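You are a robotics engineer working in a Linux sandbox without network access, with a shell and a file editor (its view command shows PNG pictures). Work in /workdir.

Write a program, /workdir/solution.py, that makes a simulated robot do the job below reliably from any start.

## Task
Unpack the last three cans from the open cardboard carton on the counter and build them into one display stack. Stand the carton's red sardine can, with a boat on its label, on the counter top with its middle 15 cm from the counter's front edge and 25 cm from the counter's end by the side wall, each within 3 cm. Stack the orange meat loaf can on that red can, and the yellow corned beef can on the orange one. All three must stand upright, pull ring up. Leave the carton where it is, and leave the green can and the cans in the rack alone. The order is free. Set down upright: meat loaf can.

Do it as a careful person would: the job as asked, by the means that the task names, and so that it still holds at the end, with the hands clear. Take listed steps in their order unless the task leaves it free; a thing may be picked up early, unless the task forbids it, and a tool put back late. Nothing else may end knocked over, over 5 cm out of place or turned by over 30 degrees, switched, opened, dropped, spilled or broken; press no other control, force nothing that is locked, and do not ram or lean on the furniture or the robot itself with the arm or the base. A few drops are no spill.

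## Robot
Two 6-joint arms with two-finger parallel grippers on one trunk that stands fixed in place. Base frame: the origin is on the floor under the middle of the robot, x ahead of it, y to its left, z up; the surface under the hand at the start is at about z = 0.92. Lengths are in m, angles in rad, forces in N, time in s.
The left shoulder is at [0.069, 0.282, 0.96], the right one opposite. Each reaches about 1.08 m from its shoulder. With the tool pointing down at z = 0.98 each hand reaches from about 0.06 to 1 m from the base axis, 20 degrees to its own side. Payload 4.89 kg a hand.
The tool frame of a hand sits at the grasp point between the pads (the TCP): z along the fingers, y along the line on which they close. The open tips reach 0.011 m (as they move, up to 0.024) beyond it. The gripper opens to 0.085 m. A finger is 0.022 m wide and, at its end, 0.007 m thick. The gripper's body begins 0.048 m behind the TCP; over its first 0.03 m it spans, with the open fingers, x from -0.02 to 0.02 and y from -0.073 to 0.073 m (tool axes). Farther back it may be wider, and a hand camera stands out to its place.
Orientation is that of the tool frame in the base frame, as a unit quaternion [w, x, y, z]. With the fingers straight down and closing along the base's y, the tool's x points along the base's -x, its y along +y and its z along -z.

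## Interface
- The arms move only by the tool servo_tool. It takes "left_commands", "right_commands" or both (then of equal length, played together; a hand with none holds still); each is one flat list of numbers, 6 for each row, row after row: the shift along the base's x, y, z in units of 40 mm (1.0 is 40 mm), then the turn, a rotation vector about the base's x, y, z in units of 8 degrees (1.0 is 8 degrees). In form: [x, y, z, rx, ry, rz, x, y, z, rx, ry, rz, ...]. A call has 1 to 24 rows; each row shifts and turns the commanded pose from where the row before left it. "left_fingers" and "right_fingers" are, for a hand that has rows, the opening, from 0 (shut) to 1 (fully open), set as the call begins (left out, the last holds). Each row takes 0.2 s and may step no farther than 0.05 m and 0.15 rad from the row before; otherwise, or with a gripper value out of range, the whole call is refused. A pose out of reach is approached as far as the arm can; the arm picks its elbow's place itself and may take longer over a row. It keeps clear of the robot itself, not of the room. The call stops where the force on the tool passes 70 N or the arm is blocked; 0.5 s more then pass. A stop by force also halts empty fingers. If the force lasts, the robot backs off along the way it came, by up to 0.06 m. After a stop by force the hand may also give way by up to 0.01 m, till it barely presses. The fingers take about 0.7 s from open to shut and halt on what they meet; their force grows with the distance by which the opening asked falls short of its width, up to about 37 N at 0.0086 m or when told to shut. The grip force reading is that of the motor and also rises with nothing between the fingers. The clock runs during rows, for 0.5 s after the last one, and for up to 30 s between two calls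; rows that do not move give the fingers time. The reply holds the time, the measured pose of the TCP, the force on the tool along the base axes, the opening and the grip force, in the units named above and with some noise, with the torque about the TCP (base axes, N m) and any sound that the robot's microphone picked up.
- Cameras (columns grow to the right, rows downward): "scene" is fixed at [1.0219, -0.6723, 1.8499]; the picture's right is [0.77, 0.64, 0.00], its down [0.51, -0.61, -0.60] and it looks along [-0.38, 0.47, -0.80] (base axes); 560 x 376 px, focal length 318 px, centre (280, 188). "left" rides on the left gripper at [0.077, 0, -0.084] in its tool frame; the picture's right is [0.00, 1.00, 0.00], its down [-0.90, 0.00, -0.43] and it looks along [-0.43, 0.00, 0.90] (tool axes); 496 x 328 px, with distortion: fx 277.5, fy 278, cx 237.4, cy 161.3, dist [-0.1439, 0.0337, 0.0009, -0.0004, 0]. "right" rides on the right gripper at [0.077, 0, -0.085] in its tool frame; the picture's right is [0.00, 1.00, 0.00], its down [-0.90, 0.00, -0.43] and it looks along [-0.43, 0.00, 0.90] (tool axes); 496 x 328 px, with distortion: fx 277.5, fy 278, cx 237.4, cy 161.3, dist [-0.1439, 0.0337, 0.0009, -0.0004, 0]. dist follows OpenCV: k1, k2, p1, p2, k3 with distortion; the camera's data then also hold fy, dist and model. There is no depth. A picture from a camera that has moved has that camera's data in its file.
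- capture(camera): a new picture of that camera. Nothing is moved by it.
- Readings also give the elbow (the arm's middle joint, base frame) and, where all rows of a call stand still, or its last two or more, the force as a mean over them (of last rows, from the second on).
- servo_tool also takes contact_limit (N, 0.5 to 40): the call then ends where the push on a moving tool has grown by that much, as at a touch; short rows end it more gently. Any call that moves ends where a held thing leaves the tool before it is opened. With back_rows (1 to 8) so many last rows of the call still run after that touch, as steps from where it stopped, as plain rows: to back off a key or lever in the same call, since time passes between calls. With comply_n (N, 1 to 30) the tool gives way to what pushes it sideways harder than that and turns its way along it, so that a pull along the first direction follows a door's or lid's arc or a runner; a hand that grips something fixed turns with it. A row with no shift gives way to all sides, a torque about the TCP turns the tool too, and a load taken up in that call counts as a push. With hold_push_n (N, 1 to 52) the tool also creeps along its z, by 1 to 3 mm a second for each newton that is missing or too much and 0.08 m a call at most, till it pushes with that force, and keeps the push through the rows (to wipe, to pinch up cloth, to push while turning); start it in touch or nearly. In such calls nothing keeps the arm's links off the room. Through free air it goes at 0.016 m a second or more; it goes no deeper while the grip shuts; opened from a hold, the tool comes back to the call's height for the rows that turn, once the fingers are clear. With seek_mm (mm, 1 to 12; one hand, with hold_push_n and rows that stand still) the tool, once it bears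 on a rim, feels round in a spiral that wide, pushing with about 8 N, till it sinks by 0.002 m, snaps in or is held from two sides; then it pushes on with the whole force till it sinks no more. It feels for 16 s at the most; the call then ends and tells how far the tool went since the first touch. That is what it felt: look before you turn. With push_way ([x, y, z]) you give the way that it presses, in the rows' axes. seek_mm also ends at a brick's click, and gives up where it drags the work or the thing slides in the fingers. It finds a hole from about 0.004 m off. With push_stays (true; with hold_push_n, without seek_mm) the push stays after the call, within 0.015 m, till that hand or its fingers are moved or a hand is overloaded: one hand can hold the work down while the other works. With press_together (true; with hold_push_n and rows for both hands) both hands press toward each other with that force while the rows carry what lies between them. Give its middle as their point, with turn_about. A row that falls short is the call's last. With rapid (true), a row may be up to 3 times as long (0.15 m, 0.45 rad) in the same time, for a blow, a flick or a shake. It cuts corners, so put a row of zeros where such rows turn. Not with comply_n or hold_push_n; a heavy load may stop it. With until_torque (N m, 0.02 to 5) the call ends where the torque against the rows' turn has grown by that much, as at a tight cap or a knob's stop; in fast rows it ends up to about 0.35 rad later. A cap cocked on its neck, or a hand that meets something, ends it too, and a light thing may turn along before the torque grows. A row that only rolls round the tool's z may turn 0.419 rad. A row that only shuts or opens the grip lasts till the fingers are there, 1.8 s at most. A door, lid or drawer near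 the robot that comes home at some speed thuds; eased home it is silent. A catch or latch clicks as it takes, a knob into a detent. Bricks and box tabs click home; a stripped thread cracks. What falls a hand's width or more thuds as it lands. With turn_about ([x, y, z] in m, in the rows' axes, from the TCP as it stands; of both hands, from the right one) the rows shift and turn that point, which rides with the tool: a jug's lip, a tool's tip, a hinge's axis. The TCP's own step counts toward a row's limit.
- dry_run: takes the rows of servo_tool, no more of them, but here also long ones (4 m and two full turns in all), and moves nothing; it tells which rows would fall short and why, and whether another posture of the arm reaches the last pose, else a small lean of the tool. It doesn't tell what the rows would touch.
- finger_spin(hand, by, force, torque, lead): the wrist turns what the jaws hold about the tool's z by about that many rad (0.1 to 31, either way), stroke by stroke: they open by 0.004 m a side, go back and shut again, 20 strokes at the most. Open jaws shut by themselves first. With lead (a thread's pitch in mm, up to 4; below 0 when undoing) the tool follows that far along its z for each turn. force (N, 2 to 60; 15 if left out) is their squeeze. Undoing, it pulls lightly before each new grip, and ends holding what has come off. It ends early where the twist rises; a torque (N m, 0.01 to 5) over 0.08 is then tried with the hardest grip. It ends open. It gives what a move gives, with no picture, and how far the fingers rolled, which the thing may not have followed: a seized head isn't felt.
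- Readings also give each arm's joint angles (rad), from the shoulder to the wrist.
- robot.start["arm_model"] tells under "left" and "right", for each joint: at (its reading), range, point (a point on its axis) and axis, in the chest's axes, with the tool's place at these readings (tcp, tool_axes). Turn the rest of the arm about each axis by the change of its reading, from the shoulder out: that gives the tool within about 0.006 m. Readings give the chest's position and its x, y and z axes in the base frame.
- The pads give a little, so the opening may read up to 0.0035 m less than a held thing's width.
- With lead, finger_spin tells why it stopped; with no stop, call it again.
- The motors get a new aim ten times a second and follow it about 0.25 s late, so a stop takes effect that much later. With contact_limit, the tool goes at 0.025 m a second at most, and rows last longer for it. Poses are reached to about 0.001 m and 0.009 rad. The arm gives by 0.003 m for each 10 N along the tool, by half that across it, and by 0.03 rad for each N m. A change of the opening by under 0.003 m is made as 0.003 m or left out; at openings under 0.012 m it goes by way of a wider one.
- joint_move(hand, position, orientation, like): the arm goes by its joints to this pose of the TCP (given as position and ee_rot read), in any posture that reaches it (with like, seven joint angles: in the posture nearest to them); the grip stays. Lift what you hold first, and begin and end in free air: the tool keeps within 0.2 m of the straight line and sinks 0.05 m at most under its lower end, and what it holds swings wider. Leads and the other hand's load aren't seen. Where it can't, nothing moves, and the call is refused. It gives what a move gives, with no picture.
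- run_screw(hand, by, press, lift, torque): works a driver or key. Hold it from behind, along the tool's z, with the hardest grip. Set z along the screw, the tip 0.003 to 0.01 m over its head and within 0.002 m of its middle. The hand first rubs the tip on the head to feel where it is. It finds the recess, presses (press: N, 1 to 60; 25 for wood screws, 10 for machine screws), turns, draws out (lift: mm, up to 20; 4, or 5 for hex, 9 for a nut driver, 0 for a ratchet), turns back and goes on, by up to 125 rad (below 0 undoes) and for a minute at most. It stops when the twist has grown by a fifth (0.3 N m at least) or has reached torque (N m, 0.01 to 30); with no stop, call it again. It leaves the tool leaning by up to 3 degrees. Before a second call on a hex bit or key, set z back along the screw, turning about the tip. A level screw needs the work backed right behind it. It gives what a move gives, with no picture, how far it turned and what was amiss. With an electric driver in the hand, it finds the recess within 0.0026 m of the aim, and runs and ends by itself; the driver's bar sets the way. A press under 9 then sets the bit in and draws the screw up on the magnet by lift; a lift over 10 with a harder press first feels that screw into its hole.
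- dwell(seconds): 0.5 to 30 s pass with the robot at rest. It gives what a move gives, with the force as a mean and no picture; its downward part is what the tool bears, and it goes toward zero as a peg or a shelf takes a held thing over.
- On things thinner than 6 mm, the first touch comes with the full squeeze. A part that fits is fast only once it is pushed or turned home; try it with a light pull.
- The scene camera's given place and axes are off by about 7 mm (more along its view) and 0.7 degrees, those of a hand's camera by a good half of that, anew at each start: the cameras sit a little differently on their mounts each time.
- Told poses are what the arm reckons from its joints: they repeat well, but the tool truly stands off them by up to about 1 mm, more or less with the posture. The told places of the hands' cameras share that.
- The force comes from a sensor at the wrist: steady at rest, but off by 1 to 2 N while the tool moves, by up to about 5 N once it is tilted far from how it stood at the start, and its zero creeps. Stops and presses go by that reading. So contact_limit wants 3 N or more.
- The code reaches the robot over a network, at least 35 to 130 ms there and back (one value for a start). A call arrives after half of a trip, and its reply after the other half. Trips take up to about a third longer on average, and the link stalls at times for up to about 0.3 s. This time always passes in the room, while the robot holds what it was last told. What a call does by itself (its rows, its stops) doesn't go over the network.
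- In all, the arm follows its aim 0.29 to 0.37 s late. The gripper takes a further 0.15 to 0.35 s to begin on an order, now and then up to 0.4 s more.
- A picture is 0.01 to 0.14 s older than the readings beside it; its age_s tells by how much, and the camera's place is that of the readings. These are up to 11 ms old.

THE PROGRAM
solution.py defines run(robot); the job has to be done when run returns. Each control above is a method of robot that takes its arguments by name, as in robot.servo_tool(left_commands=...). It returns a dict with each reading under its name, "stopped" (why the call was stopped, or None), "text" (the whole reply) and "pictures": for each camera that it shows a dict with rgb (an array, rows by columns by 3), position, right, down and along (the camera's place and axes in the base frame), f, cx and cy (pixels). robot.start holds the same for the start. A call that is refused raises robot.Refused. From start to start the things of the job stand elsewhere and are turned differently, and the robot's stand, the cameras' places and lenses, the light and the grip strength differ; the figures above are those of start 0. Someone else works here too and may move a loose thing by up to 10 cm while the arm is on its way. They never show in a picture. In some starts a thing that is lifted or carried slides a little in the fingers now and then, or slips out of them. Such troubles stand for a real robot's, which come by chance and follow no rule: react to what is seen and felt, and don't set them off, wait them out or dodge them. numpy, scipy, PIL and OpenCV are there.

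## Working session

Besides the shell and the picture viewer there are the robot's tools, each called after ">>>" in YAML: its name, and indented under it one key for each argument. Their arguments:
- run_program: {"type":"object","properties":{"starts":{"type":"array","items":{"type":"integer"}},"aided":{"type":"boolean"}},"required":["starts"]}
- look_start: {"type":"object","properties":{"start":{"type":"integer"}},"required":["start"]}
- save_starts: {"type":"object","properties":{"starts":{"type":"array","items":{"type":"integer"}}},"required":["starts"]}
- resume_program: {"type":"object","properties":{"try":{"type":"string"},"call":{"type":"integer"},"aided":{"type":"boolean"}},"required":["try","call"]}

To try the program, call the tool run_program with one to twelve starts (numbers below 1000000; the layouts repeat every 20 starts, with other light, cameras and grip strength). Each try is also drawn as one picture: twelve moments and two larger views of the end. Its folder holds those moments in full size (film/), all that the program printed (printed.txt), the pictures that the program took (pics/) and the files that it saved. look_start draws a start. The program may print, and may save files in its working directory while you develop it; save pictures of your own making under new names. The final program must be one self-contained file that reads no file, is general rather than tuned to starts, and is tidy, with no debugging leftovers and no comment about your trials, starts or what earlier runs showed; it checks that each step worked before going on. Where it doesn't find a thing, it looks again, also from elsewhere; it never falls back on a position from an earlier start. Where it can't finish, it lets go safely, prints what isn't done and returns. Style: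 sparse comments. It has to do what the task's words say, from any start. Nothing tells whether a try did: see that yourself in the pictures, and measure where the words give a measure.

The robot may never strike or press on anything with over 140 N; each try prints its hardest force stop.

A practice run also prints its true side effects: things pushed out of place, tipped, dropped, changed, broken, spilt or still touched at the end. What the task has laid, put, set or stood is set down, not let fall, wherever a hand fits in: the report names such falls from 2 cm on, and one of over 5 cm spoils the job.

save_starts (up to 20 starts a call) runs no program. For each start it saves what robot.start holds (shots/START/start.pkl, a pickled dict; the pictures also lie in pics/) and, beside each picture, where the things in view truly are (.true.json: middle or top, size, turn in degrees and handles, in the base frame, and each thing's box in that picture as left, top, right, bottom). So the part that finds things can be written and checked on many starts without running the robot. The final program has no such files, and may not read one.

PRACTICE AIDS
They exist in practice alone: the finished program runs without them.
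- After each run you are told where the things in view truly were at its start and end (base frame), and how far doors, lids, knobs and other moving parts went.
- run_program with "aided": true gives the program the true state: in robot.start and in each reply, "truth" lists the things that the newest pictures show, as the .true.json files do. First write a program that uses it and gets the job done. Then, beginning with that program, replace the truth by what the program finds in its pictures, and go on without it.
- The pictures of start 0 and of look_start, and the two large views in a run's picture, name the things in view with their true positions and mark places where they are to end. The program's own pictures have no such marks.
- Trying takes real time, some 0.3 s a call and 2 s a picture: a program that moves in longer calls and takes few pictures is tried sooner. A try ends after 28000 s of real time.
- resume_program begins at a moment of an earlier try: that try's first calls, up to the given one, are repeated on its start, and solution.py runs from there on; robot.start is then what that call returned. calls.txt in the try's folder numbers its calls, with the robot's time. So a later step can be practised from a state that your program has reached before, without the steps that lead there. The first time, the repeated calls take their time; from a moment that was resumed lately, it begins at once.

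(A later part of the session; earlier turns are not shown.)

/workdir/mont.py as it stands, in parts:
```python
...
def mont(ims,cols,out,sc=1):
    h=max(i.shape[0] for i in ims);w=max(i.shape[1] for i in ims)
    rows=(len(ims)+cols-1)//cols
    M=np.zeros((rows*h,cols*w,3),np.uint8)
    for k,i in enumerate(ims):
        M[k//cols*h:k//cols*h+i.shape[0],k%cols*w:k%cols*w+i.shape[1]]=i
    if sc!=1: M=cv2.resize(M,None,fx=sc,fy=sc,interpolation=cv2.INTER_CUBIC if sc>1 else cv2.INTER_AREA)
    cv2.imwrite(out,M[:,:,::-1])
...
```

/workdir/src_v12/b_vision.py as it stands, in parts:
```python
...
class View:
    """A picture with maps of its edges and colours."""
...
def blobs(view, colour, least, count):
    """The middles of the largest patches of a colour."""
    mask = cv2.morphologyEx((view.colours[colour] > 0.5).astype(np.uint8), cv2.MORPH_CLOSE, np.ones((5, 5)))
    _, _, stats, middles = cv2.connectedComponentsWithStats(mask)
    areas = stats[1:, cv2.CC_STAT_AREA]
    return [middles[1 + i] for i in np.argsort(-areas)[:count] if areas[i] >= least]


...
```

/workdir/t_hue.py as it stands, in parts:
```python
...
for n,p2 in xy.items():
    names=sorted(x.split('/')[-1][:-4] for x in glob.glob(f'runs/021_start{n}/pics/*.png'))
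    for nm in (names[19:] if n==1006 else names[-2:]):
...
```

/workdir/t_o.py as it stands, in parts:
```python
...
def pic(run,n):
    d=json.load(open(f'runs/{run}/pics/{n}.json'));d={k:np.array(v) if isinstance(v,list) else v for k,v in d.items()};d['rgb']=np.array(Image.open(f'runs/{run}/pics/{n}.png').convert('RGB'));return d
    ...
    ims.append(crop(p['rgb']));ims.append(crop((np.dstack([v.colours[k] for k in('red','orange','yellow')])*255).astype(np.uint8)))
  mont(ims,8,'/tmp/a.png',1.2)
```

>>> run_program:
  starts: [1012,1013,1014,1015,1016,1017,1018,1019,1020,1021,1022,1023]

```text
start 1012: the program ran to its end; ended at 122 s after 56 calls; force stops 0; side effects: none; picture: runs/024_start1012/film.png
truly, at the start (base frame, m): boat-label sardine can middle [0.7, 0.098, 0.968], turned -90.0 degrees; counter top top [0.72, 0.15, 0.92], turned -90.0 degrees; meat loaf can middle [0.64, 0.173, 0.968], turned -90.0 degrees; corned beef can middle [0.7, 0.248, 0.968], turned -90.0 degrees; sardine carton left flap middle [0.67, 0.344, 1.017], turned to 186.0 degrees (shut 0.0, open 194.0); sardine carton front flap middle [0.558, 0.173, 0.983], turned to 248.0 degrees (shut 0.0, open 252.0); sardine carton middle [0.67, 0.173, 0.97], turned -90.0 degrees; sardine carton right flap middle [0.67, 0.002, 1.017], turned to 186.0 degrees (shut 0.0, open 194.0); sardine carton back flap middle [0.81, 0.173, 1.016], turned to 192.1 degrees (shut 0.0, open 196.0); card drawer middle [0.598, 0.432, 0.848], slid to 0.0 (shut 0.0, open 0.28)
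truly, at the end (base frame, m): boat-label sardine can middle [0.586, -0.217, 0.964], turned -120.0 degrees; counter top top [0.72, 0.15, 0.92], turned -90.0 degrees; meat loaf can middle [0.587, -0.217, 1.051], turned -60.0 degrees; corned beef can middle [0.586, -0.215, 1.139], turned -60.0 degrees; sardine carton left flap middle [0.67, 0.344, 1.017], turned to 186.0 degrees (shut 0.0, open 194.0); sardine carton front flap middle [0.558, 0.173, 0.983], turned to 248.0 degrees (shut 0.0, open 252.0)
truly, parts that move: sardine carton left flap turns from 0 (shut) to 194 (open) degrees: 186 at the start, 186 to 186 on the way, 186 at the end; sardine carton front flap turns from 0 (shut) to 252 (open) degrees: 248 at the start, 248 to 248 on the way, 248 at the end; sardine carton right flap turns from 0 (shut) to 194 (open) degrees: 186 at the start, 186 to 186 on the way, 186 at the end; sardine carton back flap turns from 0 (shut) to 196 (open) degrees: 192.1 at the start, 192.1 to 192.1 on the way, 192.1 at the end; card drawer slides from 0 (shut) to 280 (open) mm: 0 at the start, 0 to 0 on the way, 0 at the end; cloth drawer slides from 0 (shut) to 280 (open) mm: 0 at the start, 0 to 0 on the way, 0 at the end
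The three cans are stacked.

start 1013: the program ran to its end; ended at 158 s after 70 calls; force stops 0; side effects: none; picture: runs/024_start1013/film.png
truly, at the start (base frame, m): boat-label sardine can middle [0.7, 0.037, 0.968], turned -90.0 degrees; counter top top [0.72, 0.1, 0.92], turned -90.0 degrees; meat loaf can middle [0.64, 0.112, 0.968], turned -90.0 degrees; corned beef can middle [0.7, 0.187, 0.968], turned -90.0 degrees; sardine carton left flap middle [0.67, 0.283, 1.017], turned to 186.0 degrees (shut 0.0, open 194.0); sardine carton front flap middle [0.558, 0.112, 0.983], turned to 248.0 degrees (shut 0.0, open 252.0); sardine carton middle [0.67, 0.112, 0.97], turned -90.0 degrees; sardine carton back flap middle [0.81, 0.112, 1.016], turned to 192.1 degrees (shut 0.0, open 196.0); sardine carton right flap middle [0.67, -0.059, 1.017], turned to 186.0 degrees (shut 0.0, open 194.0); card drawer middle [0.598, 0.382, 0.848], slid to 0.0 (shut 0.0, open 0.28)
truly, at the end (base frame, m): boat-label sardine can middle [0.588, -0.267, 0.964], turned -119.0 degrees; counter top top [0.72, 0.1, 0.92], turned -90.0 degrees; meat loaf can middle [0.587, -0.269, 1.051], turned -83.0 degrees; corned beef can middle [0.586, -0.269, 1.139], turned -60.0 degrees; sardine carton left flap middle [0.67, 0.283, 1.017], turned to 186.1 degrees (shut 0.0, open 194.0)
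truly, parts that move: sardine carton left flap turns from 0 (shut) to 194 (open) degrees: 186 at the start, 186 to 186.1 on the way, 186.1 at the end; sardine carton front flap turns from 0 (shut) to 252 (open) degrees: 248 at the start, 248 to 248 on the way, 248 at the end; sardine carton back flap turns from 0 (shut) to 196 (open) degrees: 192.1 at the start, 192.1 to 192.2 on the way, 192.2 at the end; sardine carton right flap turns from 0 (shut) to 194 (open) degrees: 186 at the start, 186 to 186.1 on the way, 186.1 at the end; card drawer slides from 0 (shut) to 280 (open) mm: 0 at the start, 0 to 0 on the way, 0 at the end; cloth drawer slides from 0 (shut) to 280 (open) mm: 0 at the start, 0 to 0 on the way, 0 at the end
Setback: stopped in row 6 (left hand): the held thing left the tool.
The three cans are stacked.

start 1014: the program ran to its end; ended at 125 s after 56 calls; force stops 0; side effects: none; picture: runs/024_start1014/film.png
truly, at the start (base frame, m): boat-label sardine can middle [0.7, 0.142, 0.968], turned -90.0 degrees; counter top top [0.72, 0.2, 0.92], turned -90.0 degrees; meat loaf can middle [0.64, 0.217, 0.968], turned -90.0 degrees; corned beef can middle [0.7, 0.292, 0.968], turned -90.0 degrees; sardine carton front flap middle [0.558, 0.217, 0.983], turned to 248.0 degrees (shut 0.0, open 252.0); sardine carton left flap middle [0.67, 0.387, 1.017], turned to 186.0 degrees (shut 0.0, open 194.0); sardine carton middle [0.67, 0.217, 0.97], turned -90.0 degrees; sardine carton right flap middle [0.67, 0.046, 1.017], turned to 186.0 degrees (shut 0.0, open 194.0); sardine carton back flap middle [0.81, 0.217, 1.016], turned to 192.1 degrees (shut 0.0, open 196.0); card drawer middle [0.598, 0.482, 0.848], slid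 to 0.0 (shut 0.0, open 0.28)
truly, at the end (base frame, m): boat-label sardine can middle [0.588, -0.178, 0.964], turned -110.0 degrees; counter top top [0.72, 0.2, 0.92], turned -90.0 degrees; meat loaf can middle [0.589, -0.18, 1.051], turned -77.0 degrees; corned beef can middle [0.585, -0.179, 1.139], turned -57.0 degrees; sardine carton left flap middle [0.67, 0.387, 1.017], turned to 186.0 degrees (shut 0.0, open 194.0); sardine carton front flap middle [0.558, 0.217, 0.983], turned to 248.0 degrees (shut 0.0, open 252.0)
truly, parts that move: sardine carton front flap turns from 0 (shut) to 252 (open) degrees: 248 at the start, 248 to 248 on the way, 248 at the end; sardine carton left flap turns from 0 (shut) to 194 (open) degrees: 186 at the start, 186 to 186 on the way, 186 at the end; sardine carton right flap turns from 0 (shut) to 194 (open) degrees: 186 at the start, 186 to 186 on the way, 186 at the end; sardine carton back flap turns from 0 (shut) to 196 (open) degrees: 192.1 at the start, 192.1 to 192.1 on the way, 192.1 at the end; card drawer slides from 0 (shut) to 280 (open) mm: 0 at the start, 0 to 0 on the way, 0 at the end; cloth drawer slides from 0 (shut) to 280 (open) mm: 0 at the start, 0 to 0 on the way, 0 at the end
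The three cans are stacked.

start 1015: the program ran to its end; ended at 423 s after 174 calls; force stops 0; side effects: none; picture: runs/024_start1015/film.png
truly, at the start (base frame, m): boat-label sardine can middle [0.7, 0.096, 0.968], turned -90.0 degrees; meat loaf can middle [0.64, 0.171, 0.968], turned -90.0 degrees; corned beef can middle [0.7, 0.246, 0.968], turned -90.0 degrees; sardine carton right flap middle [0.67, 0.0, 1.017], turned to 186.0 degrees (shut 0.0, open 194.0); sardine carton front flap middle [0.558, 0.171, 0.983], turned to 248.0 degrees (shut 0.0, open 252.0); cloth drawer middle [0.598, -0.141, 0.848], slid to 0.0 (shut 0.0, open 0.28)
truly, at the end (base frame, m): boat-label sardine can middle [0.587, -0.214, 0.964], turned -118.0 degrees; meat loaf can middle [0.588, -0.216, 1.051], turned -61.0 degrees; corned beef can middle [0.588, -0.217, 1.139], turned -31.0 degrees; sardine carton left flap middle [0.67, 0.341, 1.016], turned to 187.2 degrees (shut 0.0, open 194.0); sardine carton front flap middle [0.559, 0.17, 0.983], turned to 248.1 degrees (shut 0.0, open 252.0)
truly, parts that move: sardine carton right flap turns from 0 (shut) to 194 (open) degrees: 186 at the start, 186 to 191.9 on the way, 191.9 at the end; sardine carton front flap turns from 0 (shut) to 252 (open) degrees: 248 at the start, 248 to 248.1 on the way, 248.1 at the end; cloth drawer slides from 0 (shut) to 280 (open) mm: 0 at the start, 0 to 0 on the way, 0 at the end; sardine carton left flap turns from 0 (shut) to 194 (open) degrees: 186 at the start, 186 to 187.2 on the way, 187.2 at the end; sardine carton back flap turns from 0 (shut) to 196 (open) degrees: 192.1 at the start, 192.1 to 192.6 on the way, 192.6 at the end; card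 drawer slides from 0 (shut) to 280 (open) mm: 0 at the start, 0 to 0 on the way, 0 at the end
Setback: stopped in row 10 (right hand): the held thing left the tool.
Setback: stopped in row 7 (left hand): the held thing left the tool.
Setback: stopped in row 5 (left hand): the held thing left the tool.
The three cans are stacked.

start 1016: the program ran to its end; ended at 127 s after 58 calls; force stops 0; side effects: none; picture: runs/024_start1016/film.png
truly, at the start (base frame, m): boat-label sardine can middle [0.7, 0.098, 0.968], turned -90.0 degrees; counter top top [0.72, 0.15, 0.92], turned -90.0 degrees; meat loaf can middle [0.64, 0.173, 0.968], turned -90.0 degrees; corned beef can middle [0.7, 0.248, 0.968], turned -90.0 degrees; sardine carton front flap middle [0.558, 0.173, 0.983], turned to 248.0 degrees (shut 0.0, open 252.0); sardine carton right flap middle [0.67, 0.002, 1.017], turned to 186.0 degrees (shut 0.0, open 194.0); sardine carton left flap middle [0.67, 0.343, 1.017], turned to 186.0 degrees (shut 0.0, open 194.0); sardine carton middle [0.67, 0.173, 0.97], turned -90.0 degrees
truly, at the end (base frame, m): boat-label sardine can middle [0.587, -0.217, 0.964], turned -110.0 degrees; counter top top [0.72, 0.15, 0.92], turned -90.0 degrees; meat loaf can middle [0.588, -0.217, 1.051], turned -60.0 degrees; corned beef can middle [0.587, -0.217, 1.139], turned -60.0 degrees; sardine carton left flap middle [0.67, 0.343, 1.017], turned to 186.0 degrees (shut 0.0, open 194.0); sardine carton front flap middle [0.559, 0.173, 0.983], turned to 248.0 degrees (shut 0.0, open 252.0)
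truly, parts that move: sardine carton front flap turns from 0 (shut) to 252 (open) degrees: 248 at the start, 248 to 248 on the way, 248 at the end; sardine carton right flap turns from 0 (shut) to 194 (open) degrees: 186 at the start, 186 to 186 on the way, 186 at the end; sardine carton left flap turns from 0 (shut) to 194 (open) degrees: 186 at the start, 186 to 186 on the way, 186 at the end; sardine carton back flap turns from 0 (shut) to 196 (open) degrees: 192.1 at the start, 192.1 to 192.1 on the way, 192.1 at the end; card drawer slides from 0 (shut) to 280 (open) mm: 0 at the start, 0 to 0 on the way, 0 at the end; cloth drawer slides from 0 (shut) to 280 (open) mm: 0 at the start, 0 to 0 on the way, 0 at the end
The three cans are stacked.

start 1017: the program ran to its end; ended at 169 s after 74 calls; force stops 0; side effects: none; picture: runs/024_start1017/film.png
truly, at the start (base frame, m): boat-label sardine can middle [0.7, 0.037, 0.968], turned -90.0 degrees; counter top top [0.72, 0.1, 0.92], turned -90.0 degrees; meat loaf can middle [0.64, 0.112, 0.968], turned -90.0 degrees; corned beef can middle [0.7, 0.187, 0.968], turned -90.0 degrees; sardine carton left flap middle [0.67, 0.282, 1.017], turned to 186.0 degrees (shut 0.0, open 194.0); sardine carton front flap middle [0.558, 0.112, 0.983], turned to 248.0 degrees (shut 0.0, open 252.0); sardine carton middle [0.67, 0.112, 0.97], turned -90.0 degrees; sardine carton right flap middle [0.67, -0.059, 1.017], turned to 186.0 degrees (shut 0.0, open 194.0); sardine carton back flap middle [0.81, 0.112, 1.016], turned to 192.1 degrees (shut 0.0, open 196.0); card drawer middle [0.598, 0.382, 0.848], slid to 0.0 (shut 0.0, open 0.28)
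truly, at the end (base frame, m): boat-label sardine can middle [0.592, -0.266, 0.964], turned -120.0 degrees; counter top top [0.72, 0.1, 0.92], turned -90.0 degrees; meat loaf can middle [0.589, -0.267, 1.051], turned -91.0 degrees; corned beef can middle [0.59, -0.269, 1.139], turned -60.0 degrees; sardine carton left flap middle [0.67, 0.282, 1.017], turned to 186.1 degrees (shut 0.0, open 194.0)
truly, parts that move: sardine carton left flap turns from 0 (shut) to 194 (open) degrees: 186 at the start, 186 to 186.1 on the way, 186.1 at the end; sardine carton front flap turns from 0 (shut) to 252 (open) degrees: 248 at the start, 248 to 248 on the way, 248 at the end; sardine carton right flap turns from 0 (shut) to 194 (open) degrees: 186 at the start, 186 to 186.1 on the way, 186.1 at the end; sardine carton back flap turns from 0 (shut) to 196 (open) degrees: 192.1 at the start, 192.1 to 192.1 on the way, 192.1 at the end; card drawer slides from 0 (shut) to 280 (open) mm: 0 at the start, 0 to 0 on the way, 0 at the end; cloth drawer slides from 0 (shut) to 280 (open) mm: 0 at the start, 0 to 0 on the way, 0 at the end
Setback: stopped in row 7 (right hand): the held thing left the tool.
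The three cans are stacked.

start 1018: the program ran to its end; ended at 157 s after 72 calls; force stops 0; side effects: none; picture: runs/024_start1018/film.png
truly, at the start (base frame, m): boat-label sardine can middle [0.7, 0.142, 0.968], turned -90.0 degrees; counter top top [0.72, 0.2, 0.92], turned -90.0 degrees; meat loaf can middle [0.64, 0.217, 0.968], turned -90.0 degrees; corned beef can middle [0.7, 0.292, 0.968], turned -90.0 degrees; sardine carton front flap middle [0.558, 0.217, 0.983], turned to 248.0 degrees (shut 0.0, open 252.0); sardine carton left flap middle [0.67, 0.388, 1.017], turned to 186.0 degrees (shut 0.0, open 194.0); sardine carton right flap middle [0.67, 0.046, 1.017], turned to 186.0 degrees (shut 0.0, open 194.0); sardine carton middle [0.67, 0.217, 0.97], turned -90.0 degrees
truly, at the end (base frame, m): boat-label sardine can middle [0.592, -0.162, 0.964], turned -96.0 degrees; counter top top [0.72, 0.2, 0.92], turned -90.0 degrees; meat loaf can middle [0.592, -0.163, 1.051], turned -56.0 degrees; corned beef can middle [0.592, -0.161, 1.139], turned -140.0 degrees; sardine carton left flap middle [0.67, 0.388, 1.017], turned to 186.1 degrees (shut 0.0, open 194.0); sardine carton front flap middle [0.558, 0.217, 0.983], turned to 248.0 degrees (shut 0.0, open 252.0)
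truly, parts that move: sardine carton front flap turns from 0 (shut) to 252 (open) degrees: 248 at the start, 248 to 248 on the way, 248 at the end; sardine carton left flap turns from 0 (shut) to 194 (open) degrees: 186 at the start, 186 to 186.1 on the way, 186.1 at the end; sardine carton right flap turns from 0 (shut) to 194 (open) degrees: 186 at the start, 186 to 186.1 on the way, 186.1 at the end; sardine carton back flap turns from 0 (shut) to 196 (open) degrees: 192.1 at the start, 192.1 to 192.1 on the way, 192.1 at the end; card drawer slides from 0 (shut) to 280 (open) mm: 0 at the start, 0 to 0 on the way, 0 at the end; cloth drawer slides from 0 (shut) to 280 (open) mm: 0 at the start, 0 to 0 on the way, 0 at the end
Setback: stopped in row 5 (left hand): the held thing left the tool.
The three cans are stacked.

start 1019: the program ran to its end; ended at 128 s after 58 calls; force stops 0; side effects: none; picture: runs/024_start1019/film.png
truly, at the start (base frame, m): boat-label sardine can middle [0.7, 0.096, 0.968], turned -90.0 degrees; meat loaf can middle [0.64, 0.171, 0.968], turned -90.0 degrees; corned beef can middle [0.7, 0.246, 0.968], turned -90.0 degrees; sardine carton right flap middle [0.67, 0.0, 1.017], turned to 186.0 degrees (shut 0.0, open 194.0); sardine carton front flap middle [0.558, 0.171, 0.983], turned to 248.0 degrees (shut 0.0, open 252.0); cloth drawer middle [0.598, -0.141, 0.848], slid to 0.0 (shut 0.0, open 0.28); sardine carton left flap middle [0.67, 0.341, 1.017], turned to 186.0 degrees (shut 0.0, open 194.0); sardine carton middle [0.67, 0.171, 0.97], turned -90.0 degrees; fish-label sardine can middle [0.82, -0.159, 0.964], turned -90.0 degrees
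truly, at the end (base frame, m): boat-label sardine can middle [0.587, -0.218, 0.964], turned -110.0 degrees; counter top top [0.72, 0.15, 0.92], turned -90.0 degrees; meat loaf can middle [0.587, -0.22, 1.051], turned -62.0 degrees; corned beef can middle [0.588, -0.221, 1.139], turned -60.0 degrees; sardine carton left flap middle [0.67, 0.341, 1.017], turned to 186.0 degrees (shut 0.0, open 194.0); sardine carton front flap middle [0.559, 0.171, 0.983], turned to 248.0 degrees (shut 0.0, open 252.0)
truly, parts that move: sardine carton right flap turns from 0 (shut) to 194 (open) degrees: 186 at the start, 186 to 186 on the way, 186 at the end; sardine carton front flap turns from 0 (shut) to 252 (open) degrees: 248 at the start, 248 to 248 on the way, 248 at the end; cloth drawer slides from 0 (shut) to 280 (open) mm: 0 at the start, 0 to 0 on the way, 0 at the end; sardine carton left flap turns from 0 (shut) to 194 (open) degrees: 186 at the start, 186 to 186 on the way, 186 at the end; sardine carton back flap turns from 0 (shut) to 196 (open) degrees: 192.1 at the start, 192.1 to 192.1 on the way, 192.1 at the end; card drawer slides from 0 (shut) to 280 (open) mm: 0 at the start, 0 to 0 on the way, 0 at the end
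The three cans are stacked.

start 1020: the program ran to its end; ended at 125 s after 58 calls; force stops 0; side effects: none; picture: runs/024_start1020/film.png
truly, at the start (base frame, m): boat-label sardine can middle [0.708, 0.075, 0.968], turned -90.0 degrees; counter top top [0.72, 0.15, 0.92], turned -90.0 degrees; meat loaf can middle [0.648, 0.15, 0.968], turned -90.0 degrees; corned beef can middle [0.708, 0.225, 0.968], turned -90.0 degrees; sardine carton left flap middle [0.678, 0.32, 1.017], turned to 186.0 degrees (shut 0.0, open 194.0); sardine carton front flap middle [0.566, 0.15, 0.983], turned to 248.0 degrees (shut 0.0, open 252.0); sardine carton middle [0.678, 0.15, 0.97], turned -90.0 degrees; sardine carton right flap middle [0.678, -0.021, 1.017], turned to 186.0 degrees (shut 0.0, open 194.0); card drawer middle [0.598, 0.432, 0.848], slid to 0.0 (shut 0.0, open 0.28); sardine carton back flap middle [0.818, 0.15, 1.016], turned to 192.1 degrees (shut 0.0, open 196.0); cloth drawer middle [0.598, -0.141, 0.848], slid to 0.0 (shut 0.0, open 0.28)
truly, at the end (base frame, m): boat-label sardine can middle [0.587, -0.217, 0.964], turned -120.0 degrees; counter top top [0.72, 0.15, 0.92], turned -90.0 degrees; meat loaf can middle [0.589, -0.217, 1.051], turned -60.0 degrees; corned beef can middle [0.59, -0.216, 1.139], turned -60.0 degrees; sardine carton left flap middle [0.678, 0.32, 1.017], turned to 186.0 degrees (shut 0.0, open 194.0); sardine carton front flap middle [0.566, 0.15, 0.983], turned to 248.0 degrees (shut 0.0, open 252.0)
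truly, parts that move: sardine carton left flap turns from 0 (shut) to 194 (open) degrees: 186 at the start, 186 to 186 on the way, 186 at the end; sardine carton front flap turns from 0 (shut) to 252 (open) degrees: 248 at the start, 248 to 248 on the way, 248 at the end; sardine carton right flap turns from 0 (shut) to 194 (open) degrees: 186 at the start, 186 to 186 on the way, 186 at the end; card drawer slides from 0 (shut) to 280 (open) mm: 0 at the start, 0 to 0 on the way, 0 at the end; sardine carton back flap turns from 0 (shut) to 196 (open) degrees: 192.1 at the start, 192.1 to 192.1 on the way, 192.1 at the end; cloth drawer slides from 0 (shut) to 280 (open) mm: 0 at the start, 0 to 0 on the way, 0 at the end
The three cans are stacked.

start 1021: the program ran to its end; ended at 126 s after 58 calls; force stops 0; side effects: none; picture: runs/024_start1021/film.png
truly, at the start (base frame, m): boat-label sardine can middle [0.65, 0.093, 0.968], turned -90.0 degrees; counter top top [0.67, 0.15, 0.92], turned -90.0 degrees; meat loaf can middle [0.59, 0.168, 0.968], turned -90.0 degrees; corned beef can middle [0.65, 0.243, 0.968], turned -90.0 degrees; sardine carton right flap middle [0.62, -0.003, 1.017], turned to 186.0 degrees (shut 0.0, open 194.0); sardine carton left flap middle [0.62, 0.338, 1.017], turned to 186.0 degrees (shut 0.0, open 194.0); sardine carton front flap middle [0.508, 0.168, 0.983], turned to 248.0 degrees (shut 0.0, open 252.0); sardine carton middle [0.62, 0.168, 0.97], turned -90.0 degrees; cloth drawer middle [0.548, -0.141, 0.848], slid to 0.0 (shut 0.0, open 0.28); sardine carton back flap middle [0.76, 0.168, 1.016], turned to 192.1 degrees (shut 0.0, open 196.0); fish-label sardine can middle [0.77, -0.162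, 0.964], turned -90.0 degrees; card drawer middle [0.548, 0.432, 0.848], slid to 0.0 (shut 0.0, open 0.28); price card middle [0.73, -0.35, 0.92], turned -82.0 degrees
truly, at the end (base frame, m): boat-label sardine can middle [0.539, -0.214, 0.964], turned -110.0 degrees; counter top top [0.67, 0.15, 0.92], turned -90.0 degrees; meat loaf can middle [0.539, -0.215, 1.051], turned -70.0 degrees; corned beef can middle [0.539, -0.214, 1.139], turned -60.0 degrees; sardine carton left flap middle [0.62, 0.338, 1.017], turned to 186.0 degrees (shut 0.0, open 194.0); sardine carton front flap middle [0.509, 0.168, 0.983], turned to 248.0 degrees (shut 0.0, open 252.0)
truly, parts that move: sardine carton right flap turns from 0 (shut) to 194 (open) degrees: 186 at the start, 186 to 186 on the way, 186 at the end; sardine carton left flap turns from 0 (shut) to 194 (open) degrees: 186 at the start, 186 to 186 on the way, 186 at the end; sardine carton front flap turns from 0 (shut) to 252 (open) degrees: 248 at the start, 248 to 248 on the way, 248 at the end; cloth drawer slides from 0 (shut) to 280 (open) mm: 0 at the start, 0 to 0 on the way, 0 at the end; sardine carton back flap turns from 0 (shut) to 196 (open) degrees: 192.1 at the start, 192.1 to 192.1 on the way, 192.1 at the end; card drawer slides from 0 (shut) to 280 (open) mm: 0 at the start, 0 to 0 on the way, 0 at the end
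The three cans are stacked.

start 1022: the program ran to its end; ended at 125 s after 58 calls; force stops 0; side effects: none; picture: runs/024_start1022/film.png
truly, at the start (base frame, m): boat-label sardine can middle [0.7, 0.084, 0.968], turned -90.0 degrees; counter top top [0.72, 0.15, 0.92], turned -90.0 degrees; meat loaf can middle [0.64, 0.159, 0.968], turned -90.0 degrees; corned beef can middle [0.7, 0.234, 0.968], turned -90.0 degrees; sardine carton front flap middle [0.558, 0.159, 0.983], turned to 248.0 degrees (shut 0.0, open 252.0); sardine carton left flap middle [0.67, 0.33, 1.017], turned to 186.0 degrees (shut 0.0, open 194.0); sardine carton middle [0.67, 0.159, 0.97], turned -90.0 degrees; sardine carton right flap middle [0.67, -0.012, 1.017], turned to 186.0 degrees (shut 0.0, open 194.0); sardine carton back flap middle [0.81, 0.159, 1.016], turned to 192.1 degrees (shut 0.0, open 196.0); card drawer middle [0.598, 0.432, 0.848], slid to 0.0 (shut 0.0, open 0.28); cloth drawer middle [0.598, -0.141, 0.848], slid to 0.0 (shut 0.0, open 0.28)
truly, at the end (base frame, m): boat-label sardine can middle [0.587, -0.216, 0.964], turned -118.0 degrees; counter top top [0.72, 0.15, 0.92], turned -90.0 degrees; meat loaf can middle [0.588, -0.218, 1.051], turned -62.0 degrees; corned beef can middle [0.589, -0.217, 1.139], turned -66.0 degrees; sardine carton left flap middle [0.67, 0.329, 1.017], turned to 186.0 degrees (shut 0.0, open 194.0); sardine carton front flap middle [0.559, 0.159, 0.983], turned to 248.0 degrees (shut 0.0, open 252.0)
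truly, parts that move: sardine carton front flap turns from 0 (shut) to 252 (open) degrees: 248 at the start, 248 to 248 on the way, 248 at the end; sardine carton left flap turns from 0 (shut) to 194 (open) degrees: 186 at the start, 186 to 186 on the way, 186 at the end; sardine carton right flap turns from 0 (shut) to 194 (open) degrees: 186 at the start, 186 to 186 on the way, 186 at the end; sardine carton back flap turns from 0 (shut) to 196 (open) degrees: 192.1 at the start, 192.1 to 192.1 on the way, 192.1 at the end; card drawer slides from 0 (shut) to 280 (open) mm: 0 at the start, 0 to 0 on the way, 0 at the end; cloth drawer slides from 0 (shut) to 280 (open) mm: 0 at the start, 0 to 0 on the way, 0 at the end
The three cans are stacked.

start 1023: the program ran to its end; ended at 129 s after 58 calls; force stops 0; side effects: none; picture: runs/024_start1023/film.png
truly, at the start (base frame, m): boat-label sardine can middle [0.7, 0.143, 0.968], turned -90.0 degrees; counter top top [0.72, 0.2, 0.92], turned -90.0 degrees; meat loaf can middle [0.64, 0.218, 0.968], turned -90.0 degrees; corned beef can middle [0.7, 0.293, 0.968], turned -90.0 degrees; sardine carton left flap middle [0.67, 0.388, 1.017], turned to 186.0 degrees (shut 0.0, open 194.0); sardine carton right flap middle [0.67, 0.047, 1.017], turned to 186.0 degrees (shut 0.0, open 194.0); sardine carton front flap middle [0.558, 0.218, 0.983], turned to 248.0 degrees (shut 0.0, open 252.0); sardine carton middle [0.67, 0.218, 0.97], turned -90.0 degrees; cloth drawer middle [0.598, -0.091, 0.848], slid to 0.0 (shut 0.0, open 0.28); card drawer middle [0.598, 0.482, 0.848], slid to 0.0 (shut 0.0, open 0.28); sardine carton back flap middle [0.81, 0.218, 1.016], turned to 192.1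 degrees (shut 0.0, open 196.0); fish-label sardine can middle [0.82, -0.112, 0.964], turned -90.0 degrees
truly, at the end (base frame, m): boat-label sardine can middle [0.589, -0.168, 0.964], turned -100.0 degrees; counter top top [0.72, 0.2, 0.92], turned -90.0 degrees; meat loaf can middle [0.589, -0.168, 1.051], turned -71.0 degrees; corned beef can middle [0.589, -0.168, 1.139], turned -60.0 degrees; sardine carton left flap middle [0.67, 0.388, 1.017], turned to 186.0 degrees (shut 0.0, open 194.0); sardine carton front flap middle [0.558, 0.218, 0.983], turned to 248.0 degrees (shut 0.0, open 252.0)
truly, parts that move: sardine carton left flap turns from 0 (shut) to 194 (open) degrees: 186 at the start, 186 to 186 on the way, 186 at the end; sardine carton right flap turns from 0 (shut) to 194 (open) degrees: 186 at the start, 186 to 186 on the way, 186 at the end; sardine carton front flap turns from 0 (shut) to 252 (open) degrees: 248 at the start, 248 to 248 on the way, 248 at the end; cloth drawer slides from 0 (shut) to 280 (open) mm: 0 at the start, 0 to 0 on the way, 0 at the end; card drawer slides from 0 (shut) to 280 (open) mm: 0 at the start, 0 to 0 on the way, 0 at the end; sardine carton back flap turns from 0 (shut) to 196 (open) degrees: 192.1 at the start, 192.1 to 192.1 on the way, 192.1 at the end
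The three cans are stacked.
```

```bash
cd /workdir && cat mont.py; cat > t_end.py <<'E'
from t_o import *
import glob
ims=[]
for run in sorted(glob.glob(f'runs/{sys.argv[1]}_start*')):
    r=run.split('/')[1];names=sorted(os.path.basename(f)[:-4] for f in glob.glob(run+'/pics/*.png'))
    best=None
    for n in names[-3:]:
        if 'scene' in n: continue
        p=pic(r,n);v=View(p);m=(v.colours['yellow']>.5)&True
        b=blobs(v,'yellow',150,1)
        if b and (best is None): best=(p,b[0])
    p,(x,y)=best;x,y=int(x),int(y)
    im=cv2.resize(np.pad(p['rgb'],((150,150),(150,150),(0,0)))[y+40:y+240,x+80:x+220][::-1,::-1],None,fx=1.6,fy=1.6,interpolation=cv2.INTER_CUBIC).copy()
    cv2.putText(im,r[-4:],(4,18),0,.6,(255,255,255),2);ims.append(im)
mont(ims,6,'/tmp/a.png',1)
E
python3 t_end.py 024
```

```text
import pickle,sys,cv2,numpy as np
def mont(ims,cols,out,sc=1):
    h=max(i.shape[0] for i in ims);w=max(i.shape[1] for i in ims)
    rows=(len(ims)+cols-1)//cols
    M=np.zeros((rows*h,cols*w,3),np.uint8)
    for k,i in enumerate(ims):
        M[k//cols*h:k//cols*h+i.shape[0],k%cols*w:k%cols*w+i.shape[1]]=i
    if sc!=1: M=cv2.resize(M,None,fx=sc,fy=sc,interpolation=cv2.INTER_CUBIC if sc>1 else cv2.INTER_AREA)
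    cv2.imwrite(out,M[:,:,::-1])
if __name__=='__main__':
  for g in range(2):
    ims=[]
    for s in range(g*10,g*10+10):
        d=pickle.load(open(f'shots/{s}/start.pkl','rb'))
        im=d['pictures']['scene']['rgb'].copy()
        cv2.putText(im,str(s),(5,20),0,0.7,(255,0,0),2)
        ims.append(im)
    mont(ims,3,f'/tmp/m{g}.png')
```

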